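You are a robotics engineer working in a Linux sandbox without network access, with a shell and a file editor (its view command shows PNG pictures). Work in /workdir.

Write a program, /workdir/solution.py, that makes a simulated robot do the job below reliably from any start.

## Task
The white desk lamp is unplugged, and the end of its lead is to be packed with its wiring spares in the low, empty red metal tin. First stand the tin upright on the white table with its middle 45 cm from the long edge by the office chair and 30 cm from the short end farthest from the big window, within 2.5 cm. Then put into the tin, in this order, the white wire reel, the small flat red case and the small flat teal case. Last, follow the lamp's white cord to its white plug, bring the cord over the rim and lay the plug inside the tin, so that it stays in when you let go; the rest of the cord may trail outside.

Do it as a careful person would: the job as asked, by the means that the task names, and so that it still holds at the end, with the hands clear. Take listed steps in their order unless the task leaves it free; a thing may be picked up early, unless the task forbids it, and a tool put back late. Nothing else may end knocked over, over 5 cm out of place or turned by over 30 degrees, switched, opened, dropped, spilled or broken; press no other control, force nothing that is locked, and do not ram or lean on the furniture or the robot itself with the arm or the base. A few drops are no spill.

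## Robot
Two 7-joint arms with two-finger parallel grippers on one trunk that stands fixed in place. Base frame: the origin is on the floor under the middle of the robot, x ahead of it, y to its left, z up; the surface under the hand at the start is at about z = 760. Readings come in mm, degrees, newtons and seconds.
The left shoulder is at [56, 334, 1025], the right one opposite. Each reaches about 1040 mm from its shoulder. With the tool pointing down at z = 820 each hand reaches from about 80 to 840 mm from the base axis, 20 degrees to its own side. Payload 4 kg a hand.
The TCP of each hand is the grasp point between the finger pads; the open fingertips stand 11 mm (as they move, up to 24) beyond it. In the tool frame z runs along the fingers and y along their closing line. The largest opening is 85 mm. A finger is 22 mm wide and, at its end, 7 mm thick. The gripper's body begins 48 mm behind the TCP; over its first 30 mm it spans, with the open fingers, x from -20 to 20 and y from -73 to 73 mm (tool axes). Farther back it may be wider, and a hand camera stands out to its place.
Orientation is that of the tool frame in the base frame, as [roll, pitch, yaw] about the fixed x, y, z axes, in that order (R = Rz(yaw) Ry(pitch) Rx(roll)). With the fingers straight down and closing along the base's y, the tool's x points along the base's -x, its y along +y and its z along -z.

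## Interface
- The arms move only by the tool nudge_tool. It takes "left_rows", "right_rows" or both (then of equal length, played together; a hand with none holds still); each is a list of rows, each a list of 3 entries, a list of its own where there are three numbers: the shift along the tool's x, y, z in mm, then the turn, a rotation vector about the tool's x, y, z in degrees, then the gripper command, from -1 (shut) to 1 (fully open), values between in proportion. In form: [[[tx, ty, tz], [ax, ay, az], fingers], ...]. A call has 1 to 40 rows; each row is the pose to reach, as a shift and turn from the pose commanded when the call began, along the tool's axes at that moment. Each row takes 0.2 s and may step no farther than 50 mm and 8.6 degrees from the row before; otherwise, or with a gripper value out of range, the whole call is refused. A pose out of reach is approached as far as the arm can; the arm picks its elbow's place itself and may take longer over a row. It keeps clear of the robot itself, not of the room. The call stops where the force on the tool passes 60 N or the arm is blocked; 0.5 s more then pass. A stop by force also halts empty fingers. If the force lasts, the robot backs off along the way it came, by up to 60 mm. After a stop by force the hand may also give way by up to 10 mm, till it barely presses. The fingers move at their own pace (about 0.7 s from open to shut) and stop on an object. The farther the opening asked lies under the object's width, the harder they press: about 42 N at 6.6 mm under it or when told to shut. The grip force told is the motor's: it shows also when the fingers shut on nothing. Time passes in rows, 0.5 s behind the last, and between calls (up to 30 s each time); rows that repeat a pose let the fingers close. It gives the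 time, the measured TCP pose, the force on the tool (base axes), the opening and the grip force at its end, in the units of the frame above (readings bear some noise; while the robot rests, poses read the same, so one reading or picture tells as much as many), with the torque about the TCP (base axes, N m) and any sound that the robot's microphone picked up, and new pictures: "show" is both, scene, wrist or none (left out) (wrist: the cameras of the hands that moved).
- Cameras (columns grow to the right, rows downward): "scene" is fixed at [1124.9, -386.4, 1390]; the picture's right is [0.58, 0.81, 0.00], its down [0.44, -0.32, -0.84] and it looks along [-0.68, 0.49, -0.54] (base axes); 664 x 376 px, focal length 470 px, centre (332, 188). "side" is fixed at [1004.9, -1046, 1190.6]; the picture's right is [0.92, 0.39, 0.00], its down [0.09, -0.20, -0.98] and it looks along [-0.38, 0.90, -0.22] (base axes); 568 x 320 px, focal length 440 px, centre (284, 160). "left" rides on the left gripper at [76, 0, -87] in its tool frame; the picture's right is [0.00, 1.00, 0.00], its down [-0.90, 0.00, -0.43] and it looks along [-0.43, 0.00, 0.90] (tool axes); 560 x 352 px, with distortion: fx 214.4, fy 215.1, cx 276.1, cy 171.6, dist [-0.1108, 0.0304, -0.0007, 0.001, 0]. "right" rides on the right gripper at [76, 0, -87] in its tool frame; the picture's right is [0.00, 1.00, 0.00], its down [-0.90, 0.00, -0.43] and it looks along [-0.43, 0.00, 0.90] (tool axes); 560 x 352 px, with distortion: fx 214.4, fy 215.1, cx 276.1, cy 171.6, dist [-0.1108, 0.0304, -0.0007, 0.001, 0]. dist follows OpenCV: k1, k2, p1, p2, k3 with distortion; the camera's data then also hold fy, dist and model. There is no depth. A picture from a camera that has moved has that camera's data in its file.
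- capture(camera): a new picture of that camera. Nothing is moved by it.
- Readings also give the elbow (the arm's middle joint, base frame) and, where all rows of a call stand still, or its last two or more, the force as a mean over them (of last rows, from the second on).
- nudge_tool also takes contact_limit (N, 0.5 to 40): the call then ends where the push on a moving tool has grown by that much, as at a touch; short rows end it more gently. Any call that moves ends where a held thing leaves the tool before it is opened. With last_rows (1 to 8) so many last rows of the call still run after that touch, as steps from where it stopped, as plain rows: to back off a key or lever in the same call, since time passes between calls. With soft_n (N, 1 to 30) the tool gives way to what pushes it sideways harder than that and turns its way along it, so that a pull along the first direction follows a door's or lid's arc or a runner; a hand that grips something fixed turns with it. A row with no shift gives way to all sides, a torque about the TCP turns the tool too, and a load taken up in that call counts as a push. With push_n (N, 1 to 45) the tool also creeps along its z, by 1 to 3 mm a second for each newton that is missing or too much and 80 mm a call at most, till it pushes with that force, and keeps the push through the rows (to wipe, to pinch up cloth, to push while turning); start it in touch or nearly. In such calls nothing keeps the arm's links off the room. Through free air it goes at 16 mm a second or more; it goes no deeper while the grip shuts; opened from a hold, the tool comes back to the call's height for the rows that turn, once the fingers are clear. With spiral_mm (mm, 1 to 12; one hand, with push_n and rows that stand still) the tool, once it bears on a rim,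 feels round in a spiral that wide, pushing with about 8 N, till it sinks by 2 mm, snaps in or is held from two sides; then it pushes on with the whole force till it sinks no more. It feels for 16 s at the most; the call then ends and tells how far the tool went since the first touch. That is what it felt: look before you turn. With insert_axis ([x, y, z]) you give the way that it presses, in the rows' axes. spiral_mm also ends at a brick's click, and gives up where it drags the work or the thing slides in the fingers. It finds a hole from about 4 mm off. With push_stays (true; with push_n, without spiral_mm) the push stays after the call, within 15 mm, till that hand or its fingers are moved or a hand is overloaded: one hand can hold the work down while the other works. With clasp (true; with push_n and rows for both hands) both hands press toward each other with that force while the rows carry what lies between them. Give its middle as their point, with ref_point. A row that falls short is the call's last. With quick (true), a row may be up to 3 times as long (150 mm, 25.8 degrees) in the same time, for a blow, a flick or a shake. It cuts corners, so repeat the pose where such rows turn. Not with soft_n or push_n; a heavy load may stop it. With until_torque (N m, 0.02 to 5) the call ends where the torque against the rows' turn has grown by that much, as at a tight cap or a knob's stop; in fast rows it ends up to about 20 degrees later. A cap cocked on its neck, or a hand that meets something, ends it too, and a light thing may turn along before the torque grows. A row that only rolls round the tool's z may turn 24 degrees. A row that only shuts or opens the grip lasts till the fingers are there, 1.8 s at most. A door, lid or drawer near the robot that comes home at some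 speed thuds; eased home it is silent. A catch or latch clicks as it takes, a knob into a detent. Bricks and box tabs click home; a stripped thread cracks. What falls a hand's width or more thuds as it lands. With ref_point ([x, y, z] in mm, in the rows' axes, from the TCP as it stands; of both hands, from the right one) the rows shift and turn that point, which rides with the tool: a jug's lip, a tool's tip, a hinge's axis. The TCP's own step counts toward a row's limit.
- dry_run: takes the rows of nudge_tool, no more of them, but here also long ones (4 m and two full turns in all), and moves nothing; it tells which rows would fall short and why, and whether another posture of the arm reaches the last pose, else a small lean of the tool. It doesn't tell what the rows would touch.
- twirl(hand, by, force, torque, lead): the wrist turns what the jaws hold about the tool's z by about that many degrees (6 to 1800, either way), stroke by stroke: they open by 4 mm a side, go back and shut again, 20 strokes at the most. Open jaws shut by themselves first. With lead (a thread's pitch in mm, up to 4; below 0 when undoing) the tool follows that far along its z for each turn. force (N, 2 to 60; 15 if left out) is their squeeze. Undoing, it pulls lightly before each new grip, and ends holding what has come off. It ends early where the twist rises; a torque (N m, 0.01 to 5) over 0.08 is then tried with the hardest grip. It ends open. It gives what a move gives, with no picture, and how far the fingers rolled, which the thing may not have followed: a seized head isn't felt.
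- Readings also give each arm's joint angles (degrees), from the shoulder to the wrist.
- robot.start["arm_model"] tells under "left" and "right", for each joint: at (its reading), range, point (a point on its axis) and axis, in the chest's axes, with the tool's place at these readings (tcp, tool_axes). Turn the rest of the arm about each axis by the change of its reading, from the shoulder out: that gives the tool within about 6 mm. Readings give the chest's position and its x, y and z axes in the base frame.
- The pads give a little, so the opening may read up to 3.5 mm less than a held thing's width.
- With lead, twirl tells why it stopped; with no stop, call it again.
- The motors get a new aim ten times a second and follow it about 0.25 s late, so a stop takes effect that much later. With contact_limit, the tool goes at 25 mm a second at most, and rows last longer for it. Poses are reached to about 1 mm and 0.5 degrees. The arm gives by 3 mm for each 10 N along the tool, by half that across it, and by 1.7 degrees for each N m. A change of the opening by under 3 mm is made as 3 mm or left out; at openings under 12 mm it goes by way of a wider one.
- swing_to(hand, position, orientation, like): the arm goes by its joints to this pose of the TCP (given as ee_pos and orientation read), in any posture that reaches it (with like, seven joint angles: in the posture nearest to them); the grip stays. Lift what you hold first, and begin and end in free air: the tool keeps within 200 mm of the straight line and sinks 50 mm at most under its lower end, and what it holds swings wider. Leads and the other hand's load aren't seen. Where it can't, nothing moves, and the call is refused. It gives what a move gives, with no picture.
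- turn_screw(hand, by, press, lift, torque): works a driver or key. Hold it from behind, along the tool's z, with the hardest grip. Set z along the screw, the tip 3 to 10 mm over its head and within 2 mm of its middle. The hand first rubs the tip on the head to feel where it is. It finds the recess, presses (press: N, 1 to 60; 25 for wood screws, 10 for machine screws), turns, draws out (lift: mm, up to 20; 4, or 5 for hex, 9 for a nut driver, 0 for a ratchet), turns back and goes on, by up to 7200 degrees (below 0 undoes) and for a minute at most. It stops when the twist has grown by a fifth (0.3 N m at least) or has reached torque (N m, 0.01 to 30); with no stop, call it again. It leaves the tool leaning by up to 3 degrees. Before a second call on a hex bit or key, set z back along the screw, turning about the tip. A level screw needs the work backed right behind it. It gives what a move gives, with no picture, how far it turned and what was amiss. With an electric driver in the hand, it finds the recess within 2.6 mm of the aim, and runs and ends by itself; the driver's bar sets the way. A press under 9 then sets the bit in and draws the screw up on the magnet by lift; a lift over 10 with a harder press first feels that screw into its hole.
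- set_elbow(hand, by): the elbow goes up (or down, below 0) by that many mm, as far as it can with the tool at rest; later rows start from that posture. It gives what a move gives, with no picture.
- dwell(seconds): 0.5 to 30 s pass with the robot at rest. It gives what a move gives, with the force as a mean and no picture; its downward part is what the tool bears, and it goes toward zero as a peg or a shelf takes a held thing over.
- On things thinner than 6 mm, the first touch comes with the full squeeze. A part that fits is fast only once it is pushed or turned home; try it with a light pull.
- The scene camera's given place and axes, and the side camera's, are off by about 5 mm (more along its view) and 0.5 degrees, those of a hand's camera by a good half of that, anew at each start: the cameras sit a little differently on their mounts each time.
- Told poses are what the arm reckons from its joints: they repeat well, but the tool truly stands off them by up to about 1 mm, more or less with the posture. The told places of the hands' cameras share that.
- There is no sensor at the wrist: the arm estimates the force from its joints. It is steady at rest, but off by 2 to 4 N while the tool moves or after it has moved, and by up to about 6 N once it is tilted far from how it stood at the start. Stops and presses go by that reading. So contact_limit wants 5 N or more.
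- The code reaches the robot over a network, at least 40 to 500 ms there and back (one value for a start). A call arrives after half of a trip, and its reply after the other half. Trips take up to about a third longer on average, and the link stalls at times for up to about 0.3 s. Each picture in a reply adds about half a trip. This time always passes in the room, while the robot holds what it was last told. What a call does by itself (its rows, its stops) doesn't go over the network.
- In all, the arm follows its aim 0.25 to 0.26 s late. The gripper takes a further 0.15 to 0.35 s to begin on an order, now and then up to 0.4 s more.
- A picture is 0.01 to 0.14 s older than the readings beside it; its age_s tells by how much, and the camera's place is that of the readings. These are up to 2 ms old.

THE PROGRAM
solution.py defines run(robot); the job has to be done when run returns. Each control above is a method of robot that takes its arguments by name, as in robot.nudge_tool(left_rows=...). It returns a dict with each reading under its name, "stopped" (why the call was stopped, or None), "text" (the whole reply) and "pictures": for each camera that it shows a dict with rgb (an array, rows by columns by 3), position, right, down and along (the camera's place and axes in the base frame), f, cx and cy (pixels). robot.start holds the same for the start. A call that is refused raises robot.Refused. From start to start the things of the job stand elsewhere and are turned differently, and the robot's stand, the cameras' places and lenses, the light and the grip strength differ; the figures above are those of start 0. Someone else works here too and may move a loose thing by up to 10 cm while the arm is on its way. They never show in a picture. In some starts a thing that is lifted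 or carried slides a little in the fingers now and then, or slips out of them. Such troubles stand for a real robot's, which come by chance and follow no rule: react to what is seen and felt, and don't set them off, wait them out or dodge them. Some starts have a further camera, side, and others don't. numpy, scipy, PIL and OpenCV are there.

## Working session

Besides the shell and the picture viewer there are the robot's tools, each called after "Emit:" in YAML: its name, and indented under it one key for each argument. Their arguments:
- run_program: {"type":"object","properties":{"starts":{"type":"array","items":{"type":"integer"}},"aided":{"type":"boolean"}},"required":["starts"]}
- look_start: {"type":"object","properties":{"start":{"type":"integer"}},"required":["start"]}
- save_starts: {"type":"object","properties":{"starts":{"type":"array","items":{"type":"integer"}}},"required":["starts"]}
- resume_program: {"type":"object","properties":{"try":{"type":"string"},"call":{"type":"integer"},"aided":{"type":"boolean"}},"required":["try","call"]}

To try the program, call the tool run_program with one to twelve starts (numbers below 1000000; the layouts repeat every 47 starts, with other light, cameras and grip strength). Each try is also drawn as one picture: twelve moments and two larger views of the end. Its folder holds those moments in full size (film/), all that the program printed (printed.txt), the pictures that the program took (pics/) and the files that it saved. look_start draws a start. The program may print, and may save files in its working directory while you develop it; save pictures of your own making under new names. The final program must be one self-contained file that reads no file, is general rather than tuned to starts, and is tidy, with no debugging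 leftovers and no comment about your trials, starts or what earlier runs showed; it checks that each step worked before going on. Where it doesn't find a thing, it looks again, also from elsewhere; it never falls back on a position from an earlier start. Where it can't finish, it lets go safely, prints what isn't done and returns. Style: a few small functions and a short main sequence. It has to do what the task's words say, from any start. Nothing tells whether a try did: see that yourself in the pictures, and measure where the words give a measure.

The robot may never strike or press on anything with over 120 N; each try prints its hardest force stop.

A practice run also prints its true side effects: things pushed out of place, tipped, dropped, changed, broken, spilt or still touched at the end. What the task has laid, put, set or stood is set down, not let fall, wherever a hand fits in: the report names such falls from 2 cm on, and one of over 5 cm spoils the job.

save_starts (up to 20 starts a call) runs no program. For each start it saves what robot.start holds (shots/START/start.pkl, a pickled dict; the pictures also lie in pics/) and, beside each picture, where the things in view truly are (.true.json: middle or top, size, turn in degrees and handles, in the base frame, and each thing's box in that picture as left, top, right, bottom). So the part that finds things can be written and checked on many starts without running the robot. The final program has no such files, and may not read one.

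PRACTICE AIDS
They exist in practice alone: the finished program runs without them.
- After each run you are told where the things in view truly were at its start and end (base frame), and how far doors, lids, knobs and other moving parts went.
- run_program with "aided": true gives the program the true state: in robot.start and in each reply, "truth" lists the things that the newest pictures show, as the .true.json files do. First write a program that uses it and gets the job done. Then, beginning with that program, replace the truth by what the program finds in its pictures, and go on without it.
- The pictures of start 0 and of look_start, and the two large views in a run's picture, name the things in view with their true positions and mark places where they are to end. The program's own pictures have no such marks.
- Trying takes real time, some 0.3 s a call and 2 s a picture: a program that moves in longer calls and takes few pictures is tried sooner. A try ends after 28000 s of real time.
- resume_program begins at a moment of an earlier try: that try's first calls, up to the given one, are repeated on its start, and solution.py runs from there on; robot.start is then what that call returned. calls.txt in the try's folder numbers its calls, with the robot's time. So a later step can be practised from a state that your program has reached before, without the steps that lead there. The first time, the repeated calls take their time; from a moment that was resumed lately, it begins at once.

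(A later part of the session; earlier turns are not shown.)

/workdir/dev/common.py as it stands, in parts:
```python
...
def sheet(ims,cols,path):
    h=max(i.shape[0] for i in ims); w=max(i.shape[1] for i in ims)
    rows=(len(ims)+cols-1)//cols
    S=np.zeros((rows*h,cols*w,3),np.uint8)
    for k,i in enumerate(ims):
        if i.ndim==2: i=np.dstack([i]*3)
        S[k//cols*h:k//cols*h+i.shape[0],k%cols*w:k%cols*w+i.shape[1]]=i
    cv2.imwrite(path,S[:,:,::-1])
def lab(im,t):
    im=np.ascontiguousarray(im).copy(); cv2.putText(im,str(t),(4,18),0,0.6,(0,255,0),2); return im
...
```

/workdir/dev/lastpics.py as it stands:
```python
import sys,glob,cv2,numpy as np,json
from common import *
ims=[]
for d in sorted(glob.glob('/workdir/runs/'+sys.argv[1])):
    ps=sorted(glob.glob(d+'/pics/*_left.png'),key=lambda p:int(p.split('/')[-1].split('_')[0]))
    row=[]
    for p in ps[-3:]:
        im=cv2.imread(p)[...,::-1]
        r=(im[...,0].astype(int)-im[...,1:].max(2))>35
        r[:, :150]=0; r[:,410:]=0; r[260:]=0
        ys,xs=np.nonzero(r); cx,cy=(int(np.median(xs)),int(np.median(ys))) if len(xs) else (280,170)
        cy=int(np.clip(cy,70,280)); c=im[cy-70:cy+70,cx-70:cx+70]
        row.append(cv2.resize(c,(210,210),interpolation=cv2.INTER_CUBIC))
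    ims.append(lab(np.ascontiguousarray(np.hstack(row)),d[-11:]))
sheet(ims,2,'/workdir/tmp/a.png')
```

```bash
cd /workdir; cp solution.py dev/bak/final_064.py; cp -r src dev/bak/src_064; python -c "import ast;ast.parse(open('solution.py').read());import solution;print('ok')"; sed -n 1,60p solution.py; sed -n 1440,1540p solution.py
```

```text
ok
"""Stand the red tin at its place, pack the reel and the two cases into it and lay the lamp's plug in.

The table and the things are found in the hand cameras' pictures, by fitting their outlines. Each step is checked
by sight and by the grip's width; one that fails raises Trouble and is tried anew from a fresh look.
Lengths are in mm and angles in degrees; poses are in the base frame unless another one is named.
"""
from collections import Counter, namedtuple
from copy import copy
from functools import partial
from itertools import product

import cv2
import numpy as np
from scipy import ndimage
from scipy.spatial.transform import Rotation

TABLE = 760.0
UP = np.array([0.0, 0.0, 1.0])
SHOULDER = {"left": np.array([58.0, 334.0, 1025.0]), "right": np.array([58.0, -334.0, 1025.0])}
HOME = {"left": np.array([430.0, 260.0, 1080.0]), "right": np.array([340.0, -440.0, 1100.0])}
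UPPER_ARM, FOREARM, HAND = 421.0, 314.0, 309.5
CAMERA, CAMERA_TILT = np.array([76.0, 0.0, -87.0]), 25.5
Pose = namedtuple("Pose", "p R")


class Trouble(Exception):
    """A step went wrong; looking again and trying anew may mend it."""


# ---------------------------------------------------------------- geometry

def unit(v):
    return v / (np.linalg.norm(v, axis=-1, keepdims=True) + 1e-9)


def turn(axes, *angles):
    """The rotation by the angles about the axes; arrays of angles give arrays of rotations."""
    angles = np.stack(np.broadcast_arrays(*angles), -1)
    turns = Rotation.from_euler(axes, angles.reshape(-1, len(axes)), degrees=True)
    return turns.as_matrix().reshape(*angles.shape[:-1], 3, 3)


def wrap(angle):
    return (angle + 180) % 360 - 180


def heading_of(v):
    return np.degrees(np.arctan2(v[..., 1], v[..., 0]))


def apart(a, b):
    return float(np.hypot(a[0] - b[0], a[1] - b[1]))


def attitude(heading, tilt, lean=0.0):
    """The tool pointing down, tilted towards the heading and leant sideways, its camera ahead."""
    return turn("ZXY", heading, lean, 180 - tilt) @ turn("z", 180)


def compose(a, b):
    def over_gap(height):
        return compose(Pose(in_tin(bench, GAP, height).p, plan.target.R), plan.grip.hold)

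    arm, height = plan.arm, berth_heights((tin_frame(bench).R.T @ plan.target.R)[None])[0]
    bench.berths.append(plan.target)
    bench.travel(arm, over_gap(108))
    bench.confirm(arm.look(), "tin", 25, shown=0.5)
    arm.move(over_gap(102))
    short = arm.feel(over_gap(max(height - 4, 48)))
    if arm.pose.p[2] > over_gap(80).p[2]:
        arm.move(over_gap(108))
        raise Trouble("the plug doesn't go down into the tin")
    if short > 1.5:
        arm.move(shifted(arm.pose, 1.5 * UP))
    bench.layings += 1
    let_go(arm, 8)


def lay_plug(bench):
    """Lay the plug into the tin, and check that it has stayed down in it."""
    plug = fresh_plug(bench)
    if not seated(bench):
        plan = plan_laying(bench)
        if not at_tin(bench, plug) and (plan is None or (plan.mark < -32 and apart(plug.p, SHOULDER["left"]) > 850)):
            fetch_plug(bench)
            fresh_plug(bench)
            plan = plan_laying(bench)
        if plan is None:
            bench.layings += at_tin(bench, plug)
            raise Trouble("there is no good grip on the plug")
        take(bench, "plug", plan, leeway=3.6 if len(bench.balked) < 3 else 7.5)  # wider, it may pinch the cord too
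        if abs(plan.arm.opening - plan.grip.width) > 6:
            raise Trouble("the plug lies askew in the fingers")
        lower_plug(bench, plan)
        inspect_tin(bench)
    if not seated(bench):
        raise Trouble("the plug doesn't lie down in the tin")
    bench.packed.append("plug")


def put_aside(bench, arm):
    """Set down what the hand holds, on an open spot or straight below it if nothing stands there."""
    name, held = arm.load.name, compose(arm.pose, arm.load.pose)
    below = Pose(np.r_[held.p[:2], TABLE + 22 * (name == "plug")], held.R)
    crowded = min(distance_to(block, below.p) for block in bench.blocks()) < 35
    targets = [(below, 60 + 200 * crowded)] + (plug_spots(bench, below) if name == "plug" else free_spots(bench, name))
    marks = ease(arm, compose(batch(pose for pose, _ in targets), inverse(arm.load.pose)), 60, bench.blocks())
    set_down(bench, arm, targets[(marks - [cost for _, cost in targets]).argmax()][0])


def recover(bench):
    """After a mishap: set down what a hand still holds, and draw the hands back."""
    for arm in (bench.left, bench.right):
        if arm.load:
            put_aside(bench, arm)
        elif arm.pose.p[2] < TABLE + 70 and arm.pose.R[2, 2] < -0.3:
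            arm.move(backed(arm.pose, 55), step=15)
    if bench.surveyed and apart(bench.right.pose.p, bench.right.home.p) > 20:
        bench.travel(bench.right, bench.right.home)


def next_step(bench):
    """The first part of the job that is still to do, or None."""
    if not bench.surveyed:
        return Step("finding the table and the things", survey)
    tolerance = 21 if bench.mendings else 17 if bench.layings else 14
    if "tin" not in bench.things or apart(bench.things["tin"].p, bench.goal) > tolerance:
        return Step("standing the tin at its place", stand_tin)
    for name in SPARES:
        if name not in bench.packed:
            return Step(f"putting the {name} into the tin", partial(pack, name=name))
    if "plug" not in bench.packed:
        return Step("laying the plug into the tin", lay_plug)
    return None


def withdraw(bench):
    if bench.table:
        bench.travel(bench.left, bench.left.home)


def attempt(robot, bench, step):
    """Try a step with empty hands; tells whether it went through."""
    try:
        recover(bench)
        step.action(bench)
    except (Trouble, robot.Refused) as trouble:
        print(f"Trouble in {step.words}: {trouble}.")
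        return False
    return True


def run(robot):
    bench, tries = Bench(robot), Counter()
    while (step := next_step(bench)) and tries[step.words] < TRIES:
        tries[step.words] += 1
        attempt(robot, bench, step)
    for _ in range(TRIES):
        if attempt(robot, bench, Step("taking the hands away", withdraw)):
            break
    print(f"Not done: {step.words}, and what follows it." if step else "The tin stands at its place, packed.")
```

Emit:
run_program:
  starts: [2386,2387,2388,2389,2390,2391,2392,2393,2394,2395,2396,2429]

```text
start 2386: the program ran to its end; ended at 290 s after 163 calls; force stops 0; side effects: none; picture: runs/064_start2386/film.png
truly, at the start (base frame, mm): scrap tin middle [771.0, 34.0, 790.0], turned -119.0 degrees; wire reel middle [847.0, -230.0, 770.0], turned -143.0 degrees; clip case middle [513.0, 118.0, 767.0], turned -114.0 degrees; washer case middle [813.0, -167.0, 767.0], turned -109.0 degrees; desk lamp plug middle [802.0, 308.0, 781.0], turned 45.0 degrees
truly, at the end (base frame, mm): scrap tin middle [858.0, 113.0, 790.0], turned -135.0 degrees; wire reel middle [866.0, 101.0, 774.0], turned 158.0 degrees; clip case middle [867.0, 103.0, 791.0], turned -138.0 degrees; washer case middle [870.0, 102.0, 805.0], turned -133.0 degrees; desk lamp plug middle [840.0, 120.0, 812.0], turned 82.0 degrees
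truly, parts that move: desk lamp head turns from 0 (shut) to 70 (open) degrees: -0 at the start, -0 to -0 on the way, -0 at the end; desk lamp switch slides from 0 (shut) to 16 (open) mm: 0 at the start, 0 to 0 on the way, 0 at the end
Trouble in putting the teal case into the tin: the teal case left the fingers.
The tin stands at its place, packed.

start 2387: the program ran to its end; ended at 284 s after 166 calls; force stops 0; side effects: none; picture: runs/064_start2387/film.png
truly, at the start (base frame, mm): scrap tin middle [566.0, 258.0, 790.0], turned 39.0 degrees; art table top top [1117.0, -368.0, 760.0], turned -45.0 degrees; wire reel middle [771.0, -151.0, 770.0], turned 53.0 degrees; clip case middle [479.0, 105.0, 767.0], turned -154.0 degrees; washer case middle [710.0, -219.0, 767.0], turned -44.0 degrees; desk lamp plug middle [1005.0, 563.0, 781.0], turned 33.0 degrees
truly, at the end (base frame, mm): scrap tin middle [790.0, 170.0, 790.0], turned 42.0 degrees; art table top top [1117.0, -368.0, 760.0], turned -45.0 degrees; wire reel middle [797.0, 160.0, 774.0], turned 34.0 degrees; clip case middle [800.0, 160.0, 791.0], turned -138.0 degrees; washer case middle [801.0, 157.0, 805.0], turned -139.0 degrees; desk lamp plug middle [788.0, 186.0, 819.0], turned -20.0 degrees
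truly, parts that move: desk lamp head turns from 0 (shut) to 70 (open) degrees: -0 at the start, -0 to -0 on the way, -0 at the end; desk lamp switch slides from 0 (shut) to 16 (open) mm: 0 at the start, 0 to 0 on the way, 0 at the end
The tin stands at its place, packed.

start 2388: the program ran to its end; ended at 286 s after 160 calls; force stops 0; side effects: none; picture: runs/064_start2388/film.png
truly, at the start (base frame, mm): scrap tin middle [385.0, -96.0, 790.0], turned 33.0 degrees; art table top top [1082.0, -473.0, 760.0], turned -45.0 degrees; wire reel middle [750.0, -167.0, 770.0], turned -16.0 degrees; clip case middle [425.0, 100.0, 767.0], turned -168.0 degrees; washer case middle [863.0, -238.0, 767.0], turned 25.0 degrees; desk lamp plug middle [701.0, 235.0, 781.0], turned 68.0 degrees
truly, at the end (base frame, mm): scrap tin middle [746.0, 73.0, 790.0], turned 61.0 degrees; wire reel middle [752.0, 60.0, 774.0], turned -113.0 degrees; clip case middle [754.0, 61.0, 791.0], turned -145.0 degrees; washer case middle [756.0, 62.0, 805.0], turned 38.0 degrees; desk lamp plug middle [730.0, 83.0, 812.0], turned 85.0 degrees
truly, parts that move: desk lamp head turns from 0 (shut) to 70 (open) degrees: -0 at the start, -0 to -0 on the way, -0 at the end; desk lamp switch slides from 0 (shut) to 16 (open) mm: 0 at the start, 0 to 0 on the way, 0 at the end; stapler arm turns from 0 (shut) to 9 (open) degrees: -0 at the start, -0 to -0 on the way, -0 at the end
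The tin stands at its place, packed.

start 2389: the program ran to its end; ended at 510 s after 257 calls; force stops 0; side effects: none; picture: runs/064_start2389/film.png
truly, at the start (base frame, mm): scrap tin middle [438.0, 36.0, 790.0], turned 65.0 degrees; art table top top [1082.0, -474.0, 760.0], turned -45.0 degrees; wire reel middle [533.0, -98.0, 770.0], turned 161.0 degrees; clip case middle [636.0, -147.0, 767.0], turned -108.0 degrees; washer case middle [776.0, -223.0, 767.0], turned -141.0 degrees; desk lamp plug middle [973.0, 462.0, 779.0], turned 142.0 degrees; thread spool middle [714.0, -389.0, 782.0], turned -45.0 degrees
truly, at the end (base frame, mm): scrap tin middle [754.0, 71.0, 790.0], turned 96.0 degrees; wire reel middle [760.0, 60.0, 774.0], turned 141.0 degrees; clip case middle [760.0, 60.0, 791.0], turned -150.0 degrees; washer case middle [761.0, 57.0, 805.0], turned -160.0 degrees; desk lamp plug middle [753.0, 90.0, 812.0], turned -176.0 degrees
truly, parts that move: desk lamp head turns from 0 (shut) to 70 (open) degrees: -0 at the start, -0 to -0 on the way, -0 at the end; desk lamp switch slides from 0 (shut) to 16 (open) mm: 0 at the start, 0 to 0 on the way, 0 at the end
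Trouble in putting the teal case into the tin: the teal case left the fingers.
Trouble in putting the teal case into the tin: the teal case left the fingers.
Trouble in laying the plug into the tin: the plug doesn't lie down in the tin.
Trouble in laying the plug into the tin: the grip on the plug is 30 mm wide.
The tin stands at its place, packed.

start 2390: the program ran to its end; ended at 349 s after 187 calls; force stops 0; side effects: none; picture: runs/064_start2390/film.png
truly, at the start (base frame, mm): scrap tin middle [738.0, -27.0, 790.0], turned -135.0 degrees; art table top top [1117.0, -438.0, 760.0], turned -45.0 degrees; wire reel middle [579.0, -60.0, 770.0], turned -146.0 degrees; clip case middle [353.0, 16.0, 767.0], turned -54.0 degrees; washer case middle [884.0, -188.0, 767.0], turned 178.0 degrees; desk lamp plug middle [852.0, 167.0, 781.0], turned 149.0 degrees
truly, at the end (base frame, mm): scrap tin middle [786.0, 107.0, 790.0], turned -132.0 degrees; art table top top [1117.0, -438.0, 760.0], turned -45.0 degrees; wire reel middle [792.0, 95.0, 774.0], turned -178.0 degrees; clip case middle [792.0, 95.0, 791.0], turned -154.0 degrees; washer case middle [793.0, 93.0, 805.0], turned -156.0 degrees; desk lamp plug middle [778.0, 126.0, 807.0], turned 114.0 degrees
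truly, parts that move: desk lamp head turns from 0 (shut) to 70 (open) degrees: -0 at the start, -0 to -0 on the way, -0 at the end; desk lamp switch slides from 0 (shut) to 16 (open) mm: 0 at the start, 0 to 0 on the way, 0 at the end; stapler arm turns from 0 (shut) to 9 (open) degrees: -0 at the start, -0 to -0 on the way, -0 at the end
Trouble in putting the red case into the tin: the red case left the fingers.
The tin stands at its place, packed.

start 2391: the program ran to its end; ended at 667 s after 357 calls; force stops 0; side effects: none; picture: runs/064_start2391/film.png
truly, at the start (base frame, mm): scrap tin middle [786.0, -10.0, 790.0], turned 130.0 degrees; art table top top [1153.0, -403.0, 760.0], turned -45.0 degrees; wire reel middle [851.0, -86.0, 770.0], turned 138.0 degrees; clip case middle [481.0, 60.0, 767.0], turned 169.0 degrees; washer case middle [796.0, -213.0, 767.0], turned 139.0 degrees; desk lamp plug middle [1039.0, 526.0, 781.0], turned -99.0 degrees
truly, at the end (base frame, mm): scrap tin middle [824.0, 143.0, 790.0], turned 146.0 degrees; wire reel middle [832.0, 132.0, 774.0], turned 109.0 degrees; clip case middle [833.0, 133.0, 791.0], turned -141.0 degrees; washer case middle [834.0, 130.0, 805.0], turned -139.0 degrees; desk lamp plug middle [818.0, 159.0, 809.0], turned 30.0 degrees
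truly, parts that move: desk lamp head turns from 0 (shut) to 70 (open) degrees: -0 at the start, -0 to -0 on the way, -0 at the end; desk lamp switch slides from 0 (shut) to 16 (open) mm: 0 at the start, 0 to 0 on the way, 0 at the end; stapler arm turns from 0 (shut) to 9 (open) degrees: -0 at the start, -0 to -0 on the way, -0 at the end
Trouble in standing the tin at its place: the tin left the fingers.
Trouble in putting the reel into the tin: the fingers met something at the reel.
Trouble in putting the reel into the tin: the reel isn't as it was last seen.
Trouble in putting the red case into the tin: the red case left the fingers.
Trouble in putting the teal case into the tin: the teal case left the fingers.
Trouble in laying the plug into the tin: the grip on the plug is 52 mm wide.
Trouble in laying the plug into the tin: the grip on the plug is 0 mm wide.
Trouble in laying the plug into the tin: the grip on the plug is 55 mm wide.
The tin stands at its place, packed.

start 2392: the program ran to its end; ended at 644 s after 316 calls; force stops 0; side effects: none; picture: runs/064_start2392/film.png
truly, at the start (base frame, mm): scrap tin middle [632.0, -61.0, 790.0], turned 109.0 degrees; art table top top [1117.0, -509.0, 760.0], turned -45.0 degrees; wire reel middle [515.0, -130.0, 770.0], turned -95.0 degrees; clip case middle [426.0, -192.0, 767.0], turned 162.0 degrees; washer case middle [815.0, -124.0, 767.0], turned -141.0 degrees; desk lamp plug middle [874.0, 92.0, 781.0], turned -137.0 degrees
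truly, at the end (base frame, mm): scrap tin middle [779.0, 36.0, 790.0], turned 161.0 degrees; wire reel middle [789.0, 34.0, 774.0], turned -75.0 degrees; clip case middle [788.0, 33.0, 791.0], turned -106.0 degrees; washer case middle [793.0, 30.0, 805.0], turned -116.0 degrees; desk lamp plug middle [770.0, 59.0, 823.0], turned 168.0 degrees
truly, parts that move: desk lamp head turns from 0 (shut) to 70 (open) degrees: -0 at the start, -0 to -0 on the way, -0 at the end; desk lamp switch slides from 0 (shut) to 16 (open) mm: 0 at the start, 0 to 0 on the way, 0 at the end; stapler arm turns from 0 (shut) to 9 (open) degrees: -0 at the start, -0 to -0 on the way, -0 at the end
Trouble in laying the plug into the tin: the plug doesn't lie down in the tin.
Trouble in laying the plug into the tin: the plug doesn't lie down in the tin.
Trouble in laying the plug into the tin: the grip on the plug is 28 mm wide.
Trouble in laying the plug into the tin: the grip on the plug is 29 mm wide.
The tin stands at its place, packed.

start 2393: the program ran to its end; ended at 758 s after 377 calls; force stops 0; side effects: none; picture: runs/064_start2393/film.png
truly, at the start (base frame, mm): scrap tin middle [774.0, 13.0, 790.0], turned 66.0 degrees; art table top top [1117.0, -438.0, 760.0], turned -45.0 degrees; wire reel middle [500.0, 59.0, 770.0], turned -128.0 degrees; clip case middle [672.0, -177.0, 767.0], turned 139.0 degrees; washer case middle [697.0, -72.0, 767.0], turned -177.0 degrees; desk lamp plug middle [862.0, 177.0, 781.0], turned -127.0 degrees
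truly, at the end (base frame, mm): scrap tin middle [783.0, 108.0, 790.0], turned 95.0 degrees; wire reel middle [788.0, 102.0, 774.0], turned -130.0 degrees; clip case middle [787.0, 103.0, 791.0], turned -122.0 degrees; washer case middle [791.0, 95.0, 805.0], turned -150.0 degrees; desk lamp plug middle [788.0, 123.0, 821.0], turned -172.0 degrees
truly, parts that move: desk lamp head turns from 0 (shut) to 70 (open) degrees: -0 at the start, -0 to -0 on the way, -0 at the end; desk lamp switch slides from 0 (shut) to 16 (open) mm: 0 at the start, 0 to 0 on the way, 0 at the end
Trouble in laying the plug into the tin: the plug doesn't lie down in the tin.
Trouble in laying the plug into the tin: the grip on the plug is 27 mm wide.
Trouble in laying the plug into the tin: the grip on the plug is 44 mm wide.
Trouble in laying the plug into the tin: the grip on the plug is 27 mm wide.
Trouble in laying the plug into the tin: the plug doesn't lie down in the tin.
Trouble in laying the plug into the tin: the plug lies askew in the fingers.
The tin stands at its place, packed.

start 2394: the program ran to its end; ended at 586 s after 266 calls; force stops 0; side effects: none; picture: runs/064_start2394/film.png
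truly, at the start (base frame, mm): scrap tin middle [721.0, 6.0, 790.0], turned -63.0 degrees; wire reel middle [454.0, 48.0, 770.0], turned 48.0 degrees; clip case middle [547.0, 57.0, 767.0], turned -71.0 degrees; washer case middle [834.0, -116.0, 767.0], turned -179.0 degrees; desk lamp plug middle [1004.0, 491.0, 781.0], turned -102.0 degrees
truly, at the end (base frame, mm): scrap tin middle [789.0, 119.0, 790.0], turned -64.0 degrees; wire reel middle [794.0, 107.0, 774.0], turned 5.0 degrees; clip case middle [793.0, 108.0, 791.0], turned -158.0 degrees; washer case middle [794.0, 109.0, 805.0], turned 161.0 degrees; desk lamp plug middle [773.0, 140.0, 836.0], turned 33.0 degrees
truly, parts that move: desk lamp head turns from 0 (shut) to 70 (open) degrees: -0 at the start, -0 to -0 on the way, -0 at the end; desk lamp switch slides from 0 (shut) to 16 (open) mm: 0 at the start, 0 to 0 on the way, -0 at the end; stapler arm turns from 0 (shut) to 9 (open) degrees: -0 at the start, -0 to -0 on the way, -0 at the end
Trouble in standing the tin at its place: the tin isn't as it was last seen.
Trouble in putting the red case into the tin: the red case left the fingers.
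Trouble in laying the plug into the tin: the plug doesn't lie down in the tin.
Trouble in laying the plug into the tin: the plug doesn't lie down in the tin.
The tin stands at its place, packed.

start 2395: the program ran to its end; ended at 586 s after 303 calls; force stops 0; side effects: none; picture: runs/064_start2395/film.png
truly, at the start (base frame, mm): scrap tin middle [688.0, 35.0, 790.0], turned 66.0 degrees; art table top top [1117.0, -438.0, 760.0], turned -45.0 degrees; wire reel middle [431.0, 49.0, 770.0], turned 55.0 degrees; clip case middle [517.0, 2.0, 767.0], turned 132.0 degrees; washer case middle [779.0, -92.0, 767.0], turned 142.0 degrees; desk lamp plug middle [930.0, 93.0, 779.0], turned 1.0 degrees
truly, at the end (base frame, mm): scrap tin middle [799.0, 111.0, 790.0], turned 75.0 degrees; wire reel middle [806.0, 100.0, 774.0], turned 27.0 degrees; clip case middle [805.0, 101.0, 791.0], turned 32.0 degrees; washer case middle [807.0, 96.0, 806.0], turned -154.0 degrees; desk lamp plug middle [787.0, 129.0, 812.0], turned 29.0 degrees
truly, parts that move: desk lamp head turns from 0 (shut) to 70 (open) degrees: -0 at the start, -0 to -0 on the way, -0 at the end; desk lamp switch slides from 0 (shut) to 16 (open) mm: 0 at the start, 0 to 0 on the way, -0 at the end; stapler arm turns from 0 (shut) to 9 (open) degrees: -0 at the start, -0 to -0 on the way, -0 at the end
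Trouble in laying the plug into the tin: the grip on the plug is 50 mm wide.
Trouble in laying the plug into the tin: the grip on the plug is 41 mm wide.
Trouble in laying the plug into the tin: the plug doesn't lie down in the tin.
The tin stands at its place, packed.

start 2396: the program ran to its end; ended at 367 s after 207 calls; force stops 0; side effects: none; picture: runs/064_start2396/film.png
truly, at the start (base frame, mm): scrap tin middle [542.0, 147.0, 790.0], turned 138.0 degrees; art table top top [1117.0, -438.0, 760.0], turned -45.0 degrees; wire reel middle [529.0, -63.0, 770.0], turned 167.0 degrees; clip case middle [451.0, -151.0, 767.0], turned -86.0 degrees; washer case middle [636.0, -344.0, 767.0], turned 138.0 degrees; desk lamp plug middle [1006.0, 492.0, 782.0], turned -2.0 degrees
truly, at the end (base frame, mm): scrap tin middle [799.0, 103.0, 790.0], turned 157.0 degrees; wire reel middle [812.0, 97.0, 774.0], turned 173.0 degrees; clip case middle [811.0, 96.0, 791.0], turned -125.0 degrees; washer case middle [813.0, 94.0, 805.0], turned -126.0 degrees; desk lamp plug middle [789.0, 115.0, 817.0], turned 58.0 degrees
truly, parts that move: desk lamp head turns from 0 (shut) to 70 (open) degrees: -0 at the start, -0 to -0 on the way, -0 at the end; desk lamp switch slides from 0 (shut) to 16 (open) mm: 0 at the start, 0 to 0 on the way, 0 at the end
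Trouble in putting the teal case into the tin: the teal case isn't as it was last seen.
Trouble in laying the plug into the tin: the grip on the plug is 40 mm wide.
The tin stands at its place, packed.

start 2429: the program ran to its end; ended at 689 s after 327 calls; force stops 0; side effects: none; picture: runs/064_start2429/film.png
truly, at the start (base frame, mm): scrap tin middle [661.0, 33.0, 790.0], turned 157.0 degrees; art table top top [1082.0, -473.0, 760.0], turned -45.0 degrees; wire reel middle [657.0, -347.0, 770.0], turned -141.0 degrees; clip case middle [310.0, -64.0, 767.0], turned 136.0 degrees; washer case middle [767.0, -87.0, 767.0], turned -91.0 degrees; desk lamp plug middle [842.0, 154.0, 779.0], turned 23.0 degrees; thread spool middle [714.0, -389.0, 782.0], turned -45.0 degrees
truly, at the end (base frame, mm): scrap tin middle [747.0, 76.0, 790.0], turned 152.0 degrees; art table top top [1082.0, -473.0, 760.0], turned -45.0 degrees; wire reel middle [750.0, 67.0, 774.0], turned 103.0 degrees; clip case middle [750.0, 64.0, 791.0], turned -165.0 degrees; washer case middle [751.0, 61.0, 805.0], turned -162.0 degrees; desk lamp plug middle [740.0, 80.0, 827.0], turned 54.0 degrees
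truly, parts that move: desk lamp head turns from 0 (shut) to 70 (open) degrees: -0 at the start, -0 to -0 on the way, -0 at the end; desk lamp switch slides from 0 (shut) to 16 (open) mm: 0 at the start, 0 to 0 on the way, 0 at the end; stapler arm turns from 0 (shut) to 9 (open) degrees: -0 at the start, -0 to -0 on the way, -0 at the end
Trouble in laying the plug into the tin: the plug doesn't lie down in the tin.
Trouble in laying the plug into the tin: the plug doesn't lie down in the tin.
The tin stands at its place, packed.
```

```bash
cd /workdir/dev; python lampang.py '064_*'; python lastpics.py '064_*'; ls /workdir/tmp | tail -3
```

```text
64_start2386 L36 first 1 last 2
64_start2387 L37 first 2 last 2
64_start2388 L38 first 1 last 1
64_start2389 L39 first 1 last 1
64_start2390 L40 first 3 last 3
64_start2391 L41 first 2 last 19
64_start2392 L42 first 2 last 2
64_start2393 L43 first 2 last 2
64_start2394 L44 first 1 last 1
64_start2395 L45 first 1 last 2
64_start2396 L46 first 1 last 2
64_start2429 L32 first 1 last 17
scene_b.png
sets.pkl
side_a.png
```

```bash
cd /workdir; grep -n "def seated" -A32 solution.py; grep -n "def inspect_tin" -A25 solution.py; grep -n "def fresh_plug" -A25 solution.py;  grep -n "def plan_laying" -B45 -A25 solution.py
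```

```text
1415:def seated(bench):
1416-    """Whether the plug was last seen down in the tin; once it has been laid thrice, it may stand out of it a little."""
1417-    if "plug" not in bench.things:
1418-        return False
1419-    middle = plug_middle(bench.things["plug"])
1420-    return apart(middle, bench.where("tin").p) < 34 and middle[2] < TABLE + (62 if bench.layings < 3 else 70)
1421-
1422-
1423-def plan_laying(bench):
1424-    """A grip and a berth for the plug; if it is taken off the tin, the fingers come and shut above the rim."""
1425-    def shuts_freely(grip):
1426-        entry = batch([compose(plug, grip.entry)])
1427-        return all(room(bench.left, entry, gap, [wall]) > -3 for gap in np.linspace(grip.width, grip.opening, 4))
1428-
1429-    plug, (floor, offset) = bench.things["plug"], STACK["teal case"]
1430-    tin, others, grips = block_of("tin", tin_frame(bench)), bench.blocks(["plug", "tin"]), plug_grips(bench)
1431-    wall = tin._replace(hollow=True)
1432-    if at_tin(bench, plug):
1433-        tin, grips = tin._replace(half=np.array([80, 80, 30]), rounding=80), filter(shuts_freely, grips)
1434-    blocks = others + [tin], others + [block_of("teal case", in_tin(bench, offset, floor)), wall]
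1435-    return plan_move(bench, "plug", grips, plug_berths(bench, plug), [bench.left], blocks)
1436-
1437-
1438-def lower_plug(bench, plan):
1439-    """Bring the held plug over the rim, lower it into the gap beside the stack and let go."""
1440-    def over_gap(height):
1441-        return compose(Pose(in_tin(bench, GAP, height).p, plan.target.R), plan.grip.hold)
1442-
1443-    arm, height = plan.arm, berth_heights((tin_frame(bench).R.T @ plan.target.R)[None])[0]
1444-    bench.berths.append(plan.target)
1445-    bench.travel(arm, over_gap(108))
1446-    bench.confirm(arm.look(), "tin", 25, shown=0.5)
1447-    arm.move(over_gap(102))
1079:def inspect_tin(bench):
1080-    """Look into the tin from two sides and from above; note the plug's pose and its cord if it is in it or on it."""
1081-    bench.things.pop("plug", None)
1082-    views = [bench.look_at(bench.where("tin").p + 60 * UP, 55, 230, aside) for aside in (55, -55)]
1083-    views.append(check_tin(bench))
1084-    plug = fit_plug_at_tin(views, tin_frame(bench))
1085-    if plug:
1086-        bench.things["plug"], bench.cord = plug, cord_points(views, plug)
1087-
1088-
1089-def at_tin(bench, plug):
1090-    """Whether the plug is in the tin or on its rim."""
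1091-    return apart(plug.p, bench.where("tin").p) < (80 if plug.p[2] > TABLE + 45 else 45)
1092-
1093-
1094-def fresh_plug(bench):
1095-    """The plug's pose, as seen just before it is handled; once it has been carried to the tin, that is checked too."""
1096-    plug, bench.tugged = bench.things.get("plug"), True
1097-    if bench.berths:
1098-        inspect_tin(bench)
1099-        if "plug" in bench.things:
1100-            return bench.things["plug"]
1101-    if plug and not at_tin(bench, plug):
1102-        inspect_plug(bench, plug.p)
1103-    return bench.where("plug")
1104-
1094:def fresh_plug(bench):
1095-    """The plug's pose, as seen just before it is handled; once it has been carried to the tin, that is checked too."""
1096-    plug, bench.tugged = bench.things.get("plug"), True
1097-    if bench.berths:
1098-        inspect_tin(bench)
1099-        if "plug" in bench.things:
1100-            return bench.things["plug"]
1101-    if plug and not at_tin(bench, plug):
1102-        inspect_plug(bench, plug.p)
1103-    return bench.where("plug")
1104-
1105-
1106-def confirm_plug(bench, view, name, within):
1107-    """Check that the plug still lies as it was last seen."""
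1108-    before = bench.things[name]
1109-    C, _, scores = refine(plug_score([view], before.p), *batch([before] * 4), 2.0, np.eye(3)[:2], UP[None])
1110-    if scores[0] < 0.5 * KINDS[name].sure or apart(C[0], before.p) > within:
1111-        raise Trouble("the plug isn't as it was last seen")
1112-
1113-
1114-def hook(bench, plug):
1115-    """From -1 to 1, how far and which way round the cord hooks back to get to the plug's sleeve."""
1116-    sleeve = heading_of(plug.R[:, 0])
1117-    back = turn("z", heading_of(bench.spot(*CORD_ROOT) - plug.p) - sleeve)[:, 0]
1118-    beside = np.clip((bench.cord - plug.p) @ turn("z", sleeve)[:, 1], -30, 30).sum() / (len(bench.cord) + 1)
1119-    return np.sign(beside + 10 * back[1]) * np.clip(1.5 * back[0], -1, 0)
1378-    let_go(arm, 4.5)
1379-
1380-
1381-def pack(bench, name):
1382-    """Lay a spare on the stack by the tin's far wall, which leaves a gap for the plug on the near side."""
1383-    if name in bench.things or not shows_in_tin(bench, name):
1384-        plan = plan_packing(bench, name)
1385-        if plan is None:
1386-            fetch_near(bench, name)
1387-            plan = plan_packing(bench, name)
1388-        if plan is None:
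1389-            raise Trouble(f"the left hand can't get at the {name}")
1390-        take(bench, name, plan)
1391-        lower_spare(bench, name, plan)
1392-        if not shows_in_tin(bench, name):
1393-            raise Trouble(f"the {name} doesn't show in the tin")
1394-    bench.packed.append(name)
1395-
1396-
1397-def berth_heights(R):
1398-    """How high the plug's middle comes to lie in the gap beside the stack, for each way it is turned in the tin."""
1399-    x, y, z = np.moveaxis(plug_skin()[::4] @ R.transpose(0, 2, 1) + [GAP, 0, 0], -1, 0)
1400-    wall, stack = np.clip((np.hypot(x, y) - 38) / 0.115, 20, 60), np.clip(52 + 8 * (x + 3), 20, 52)
1401-    return (np.maximum(wall, stack) - z).max(1)
1402-
1403-
1404-def plug_berths(bench, plug):
1405-    """Poses in which to let the plug go in the gap, costed by its height and by the strain and pull on its cord."""
1406-    R = turn("ZYX", *np.array(list(product(range(0, 360, 15), range(0, -91, -15), range(0, 360, 15)))).T)
1407-    heights, R = np.maximum(berth_heights(R), [[56], [64]]).ravel(), np.tile(R, (2, 1, 1))
1408-    berths = compose(tin_frame(bench), Pose((heights[:, None] + 3) * UP + [GAP, 0, 0], R))
1409-    costs = (1.5 + bench.layings) * (plug_middle(berths)[:, 2] - TABLE - 49) + cord_strain(bench, plug, berths) / 6
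1410-    costs += np.maximum(bench.lead(berths) - 366, 0) / 2.5 + 6 * (berths.R[:, 2, 0] < 0.1)
1411-    costs += sum(np.maximum(60 - angle_between(tried, berths), 0) / 3 for tried in bench.berths)
1412-    return [(Pose(berths.p[i], berths.R[i]), costs[i]) for i in np.argsort(costs)[:2500]]
1413-
1414-
1415-def seated(bench):
1416-    """Whether the plug was last seen down in the tin; once it has been laid thrice, it may stand out of it a little."""
1417-    if "plug" not in bench.things:
1418-        return False
1419-    middle = plug_middle(bench.things["plug"])
1420-    return apart(middle, bench.where("tin").p) < 34 and middle[2] < TABLE + (62 if bench.layings < 3 else 70)
1421-
1422-
1423:def plan_laying(bench):
1424-    """A grip and a berth for the plug; if it is taken off the tin, the fingers come and shut above the rim."""
1425-    def shuts_freely(grip):
1426-        entry = batch([compose(plug, grip.entry)])
1427-        return all(room(bench.left, entry, gap, [wall]) > -3 for gap in np.linspace(grip.width, grip.opening, 4))
1428-
1429-    plug, (floor, offset) = bench.things["plug"], STACK["teal case"]
1430-    tin, others, grips = block_of("tin", tin_frame(bench)), bench.blocks(["plug", "tin"]), plug_grips(bench)
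1431-    wall = tin._replace(hollow=True)
1432-    if at_tin(bench, plug):
1433-        tin, grips = tin._replace(half=np.array([80, 80, 30]), rounding=80), filter(shuts_freely, grips)
1434-    blocks = others + [tin], others + [block_of("teal case", in_tin(bench, offset, floor)), wall]
1435-    return plan_move(bench, "plug", grips, plug_berths(bench, plug), [bench.left], blocks)
1436-
1437-
1438-def lower_plug(bench, plan):
1439-    """Bring the held plug over the rim, lower it into the gap beside the stack and let go."""
1440-    def over_gap(height):
1441-        return compose(Pose(in_tin(bench, GAP, height).p, plan.target.R), plan.grip.hold)
1442-
1443-    arm, height = plan.arm, berth_heights((tin_frame(bench).R.T @ plan.target.R)[None])[0]
1444-    bench.berths.append(plan.target)
1445-    bench.travel(arm, over_gap(108))
1446-    bench.confirm(arm.look(), "tin", 25, shown=0.5)
1447-    arm.move(over_gap(102))
1448-    short = arm.feel(over_gap(max(height - 4, 48)))
```

View /workdir/tmp/a.png

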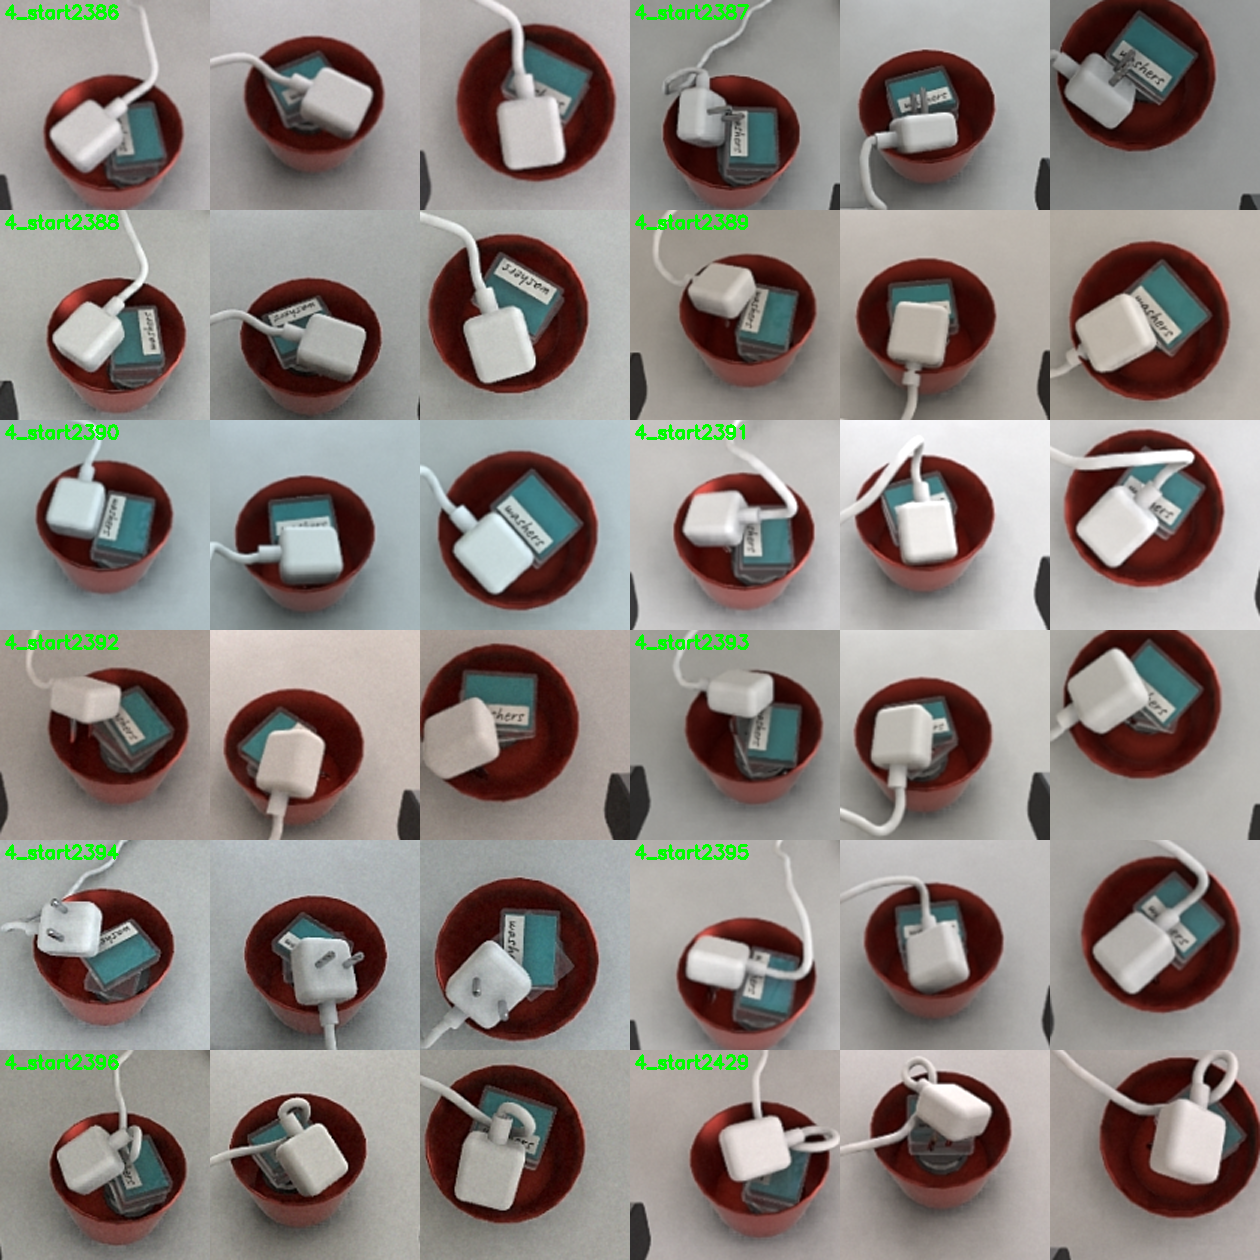

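```bash
cd /workdir/dev; cat upics.py lastpics.py; ls ../runs/064_start2394/pics | tail -24; tail -45 ../runs/064_start2394/calls.txt | cut -c1-150
```

```text
import sys,cv2
from common import *
ims=[]
for a in sys.argv[2:]:
    run,ns=a.split(':')
    for n in ns.split(','):
        im=cv2.imread(f'/workdir/runs/{run}/pics/{int(n):03d}_left.png')[10:290,130:430,::-1]
        ims.append(lab(np.ascontiguousarray(im),f'{run[-4:]} {n}'))
sheet(ims,int(sys.argv[1]),'/workdir/tmp/a.png')
import sys,glob,cv2,numpy as np,json
from common import *
ims=[]
for d in sorted(glob.glob('/workdir/runs/'+sys.argv[1])):
    ps=sorted(glob.glob(d+'/pics/*_left.png'),key=lambda p:int(p.split('/')[-1].split('_')[0]))
    row=[]
    for p in ps[-3:]:
        im=cv2.imread(p)[...,::-1]
        r=(im[...,0].astype(int)-im[...,1:].max(2))>35
        r[:, :150]=0; r[:,410:]=0; r[260:]=0
        ys,xs=np.nonzero(r); cx,cy=(int(np.median(xs)),int(np.median(ys))) if len(xs) else (280,170)
        cy=int(np.clip(cy,70,280)); c=im[cy-70:cy+70,cx-70:cx+70]
        row.append(cv2.resize(c,(210,210),interpolation=cv2.INTER_CUBIC))
    ims.append(lab(np.ascontiguousarray(np.hstack(row)),d[-11:]))
sheet(ims,2,'/workdir/tmp/a.png')
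247_left.json
247_left.png
255_left.json
255_left.png
260_left.json
260_left.png
264_left.json
264_left.png
267_left.json
267_left.png
273_left.json
273_left.png
276_left.json
276_left.png
278_left.json
278_left.png
289_left.json
289_left.png
300_left.json
300_left.png
305_left.json
305_left.png
308_left.json
308_left.png
222 467.2 s nudge_tool
223 469.1 s set_elbow
224 469.5 s capture
225 474.9 s nudge_tool
226 479.1 s set_elbow
227 479.5 s capture
228 482.8 s nudge_tool
229 485.9 s set_elbow
230 488.8 s nudge_tool
231 492.0 s set_elbow
232 492.3 s capture
233 495.8 s nudge_tool
234 498.4 s set_elbow
235 498.7 s capture
236 517.6 s nudge_tool
237 518.0 s capture
238 519.9 s nudge_tool
239 521.1 s nudge_tool
240 523.8 s nudge_tool
241 526.1 s nudge_tool
242 528.4 s nudge_tool
243 529.7 s nudge_tool
244 535.8 s nudge_tool
245 538.5 s set_elbow
246 539.9 s nudge_tool
247 540.3 s capture
248 541.7 s nudge_tool
249 544.9 s nudge_tool
250 545.9 s nudge_tool
251 547.6 s nudge_tool
252 550.6 s nudge_tool
253 553.4 s nudge_tool
254 556.3 s nudge_tool
255 560.8 s set_elbow
256 561.9 s nudge_tool
257 562.2 s capture
258 565.5 s nudge_tool
259 568.1 s set_elbow
260 570.9 s nudge_tool
261 574.5 s set_elbow
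262 574.8 s capture
263 578.2 s nudge_tool
264 578.6 s capture
265 582.7 s nudge_tool
266 585.5 s nudge_tool
```

```bash
cd /workdir/dev; cat > seq.py <<'E'
import sys,glob,cv2,numpy as np,json
from common import *
ims=[]
N=int(sys.argv[1])
for run in sys.argv[2:]:
    d='/workdir/runs/'+run
    ps=sorted(glob.glob(d+'/pics/*_left.png'),key=lambda p:int(p.split('/')[-1].split('_')[0]))
    for p in ps[-N:]:
        im=cv2.imread(p)[...,::-1]
        c=im[50:290,160:400]
        ims.append(lab(np.ascontiguousarray(cv2.resize(c,(180,180),interpolation=cv2.INTER_AREA)),run[-4:]+' '+p.split('/')[-1].split('_')[0]))
sheet(ims,9,'/workdir/tmp/a.png')
E
python seq.py 27 064_start2392 064_start2394; cp /workdir/tmp/a.png /workdir/tmp/b.png; python seq.py 36 064_start2393 ; cd ..; grep -n "^def take" -A48 solution.py; grep -n "^def plug_grips" -A48 solution.py
```

```text
944:def take(bench, name, plan, leeway=5):
945-    """Look at the thing again, grip it and lift it, if the grip is as wide as planned, within the leeway."""
946-    arm, grip = plan.arm, plan.grip
947-    check = confirm_plug if name == "plug" else Bench.confirm
948-    arm.asked = 85
949-    bench.unwind(arm)
950-    bench.travel(arm, backed(compose(bench.things[name], grip.entry), 65))
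951-    check(bench, arm.look(), name, 20)
952-    entry = compose(bench.things[name], grip.entry)
953-    arm.grip(grip.opening)
954-    arm.move(backed(entry, 42))
955-    bench.balked.append(entry)
956-    if arm.feel(entry) > 5:
957-        raise Trouble(f"the fingers met something at the {name}")
958-    if name != "plug":
959-        bench.confirm(arm.look(), name, 7)
960-    width = arm.grip(0)
961-    del bench.things[name]
962-    if width < 2.5 or abs(width - grip.width) > leeway:
963-        arm.grip(grip.opening)
964-        raise Trouble(f"the grip on the {name} is {width:.0f} mm wide")
965-    bench.balked.pop()
966-    bench.lost.pop(name, None)
967-    arm.load = Load(name, inverse(grip.hold), width / 2 if name == "tin" else width / 3)
968-    arm.move(shifted(arm.pose, (45 if name == "plug" else 30) * UP), step=10)
969-
970-
971-def let_go(arm, play):
972-    """Open the jaws by that much, and again while the thing wedges in them; draw them back, clear of any cord."""
973-    away = backed(arm.pose, 100 if arm.holds("plug") else 55)
974-    for _ in range(3):
975-        arm.grip(arm.opening + play)
976-        if arm.told("grasp_force") < 1.2:
977-            break
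978-    arm.move(away, step=10)
979-
980-
981-def set_down(bench, arm, target):
982-    """Lower the held thing till the table bears it, and let go."""
983-    name, pose = arm.load.name, compose(target, inverse(arm.load.pose))
984-    bench.travel(arm, shifted(pose, 25 * UP))
985-    arm.feel(shifted(pose, -5 * UP))
986-    let_go(arm, 18)
987-    bench.things[name] = target
988-
989-
990-def free_spots(bench, name):
991-    """Poses on the near part of the table, clear of the other things and the goal, that suit the left hand."""
992-    others = [pose.p for other, pose in bench.things.items() if other != name] + [bench.goal]
1193:def plug_grips(bench):
1194-    """Grips on the plug, costed by how much of it the pads get and by the cord in their way."""
1195-    plug, skin = bench.things["plug"], plug_skin()
1196-    solid = plug_distance(upright((0, 0, 0), 0), skin) < 0.5
1197-    for pinch in PINCHES:
1198-        half, body, cord = pinch.width / 2, skin - pinch.middle, (bench.cord - plug.p) @ plug.R - pinch.middle
1199-        for line, rise in product(pinch.lines, range(0, 360, 12)):
1200-            square = line @ turn("y", rise) @ attitude(0, 0)
1201-            holds = [fingers_at(pinch.middle + square @ tip, square, pinch.width) for tip in TIPS]
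1202-            hold_costs = pinch.cost + 240 / (pad_cover(body @ square, half) + 2)
1203-            for R, askew in pinch_entries(bench.left, plug, pinch, square):
1204-                spans = (under_pads(body @ R, 1) * np.abs(body @ R[:, 1])).max(1)
1205-                costs = hold_costs + askew + 2 * np.maximum(spans - half - 8, 0) + tangling(cord @ R, half)
1206-                costs += (askew > 0) * wedging(body[solid] @ R)
1207-                for index, play in product(np.nonzero(costs < 60)[0], (10, 22)):
1208-                    entry = fingers_at(pinch.middle + R @ TIPS[index], R, pinch.width)
1209-                    opening = min(6 * round((2 * spans[index] + play) / 6), 84)
1210-                    yield Grip(entry, holds[index], opening, pinch.width, costs[index] + (22 - play) / 2)
1211-
1212-
1213-def cord_grips(bench):
1214-    """Grips on the cord where it lies on the table beside the plug, by which that can be towed."""
1215-    plug, low = bench.things["plug"], bench.cord[bench.cord[:, 2] < TABLE + 9, :2]
1216-    for point in np.unique(low, axis=0):
1217-        near = low[np.linalg.norm(low - point, axis=1) < 14]
1218-        if len(near) < 7 or np.ptp(near, axis=0).max() < 15 or apart(near.mean(0), point) > 3:
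1219-            continue
1220-        along = heading_of(np.linalg.svd(near - near.mean(0))[2][0])
1221-        for flip, askew, tilt in product((0, 180), range(-45, 46, 15), (40, 50, 60)):
1222-            R = attitude(along + flip + askew, tilt)
1223-            tool = fingers_at([*near.mean(0), TABLE - 2] + 11 * R[:, 0], R, 4)
1224-            if room(bench.left, batch([tool]), 40, [block_of("plug", plug)]) > 0:
1225-                entry, hold = (compose(inverse(plug), shifted(tool, lift * UP)) for lift in (0, 6))
1226-                yield Grip(entry, hold, 40, 4, 38 + abs(askew) / 3)
1227-
1228-
1229-def plug_spots(bench, plug):
1230-    """Poses in which the plug lies handy, with its cord at ease and off the goal."""
1231-    root = bench.spot(*CORD_ROOT)
1232-    others = [pose.p for name, pose in bench.things.items() if name != "plug"] + [bench.goal]
1233-    lead, targets = np.clip(apart(plug.p, root) + 15, 310, 320 if bench.berths else 430), []
1234-    for angle, swing in product(range(185, 222, 4), range(-180, 180, 12)):
1235-        place = root + bench.table.R @ turn("z", angle)[:, 0] * lead
1236-        gap = min(apart(place, other) for other in others)
1237-        target = Pose(np.r_[place[:2], min(plug.p[2], TABLE + 32)], turn("z", swing) @ plug.R)
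1238-        if gap > 110:
1239-            cost = max(190 - gap, 0) / 5 + apart(place, SHOULDER["left"]) / 15 + cord_strain(bench, plug, target) / 8
1240-            targets.append((target, cost))
1241-    return targets
```

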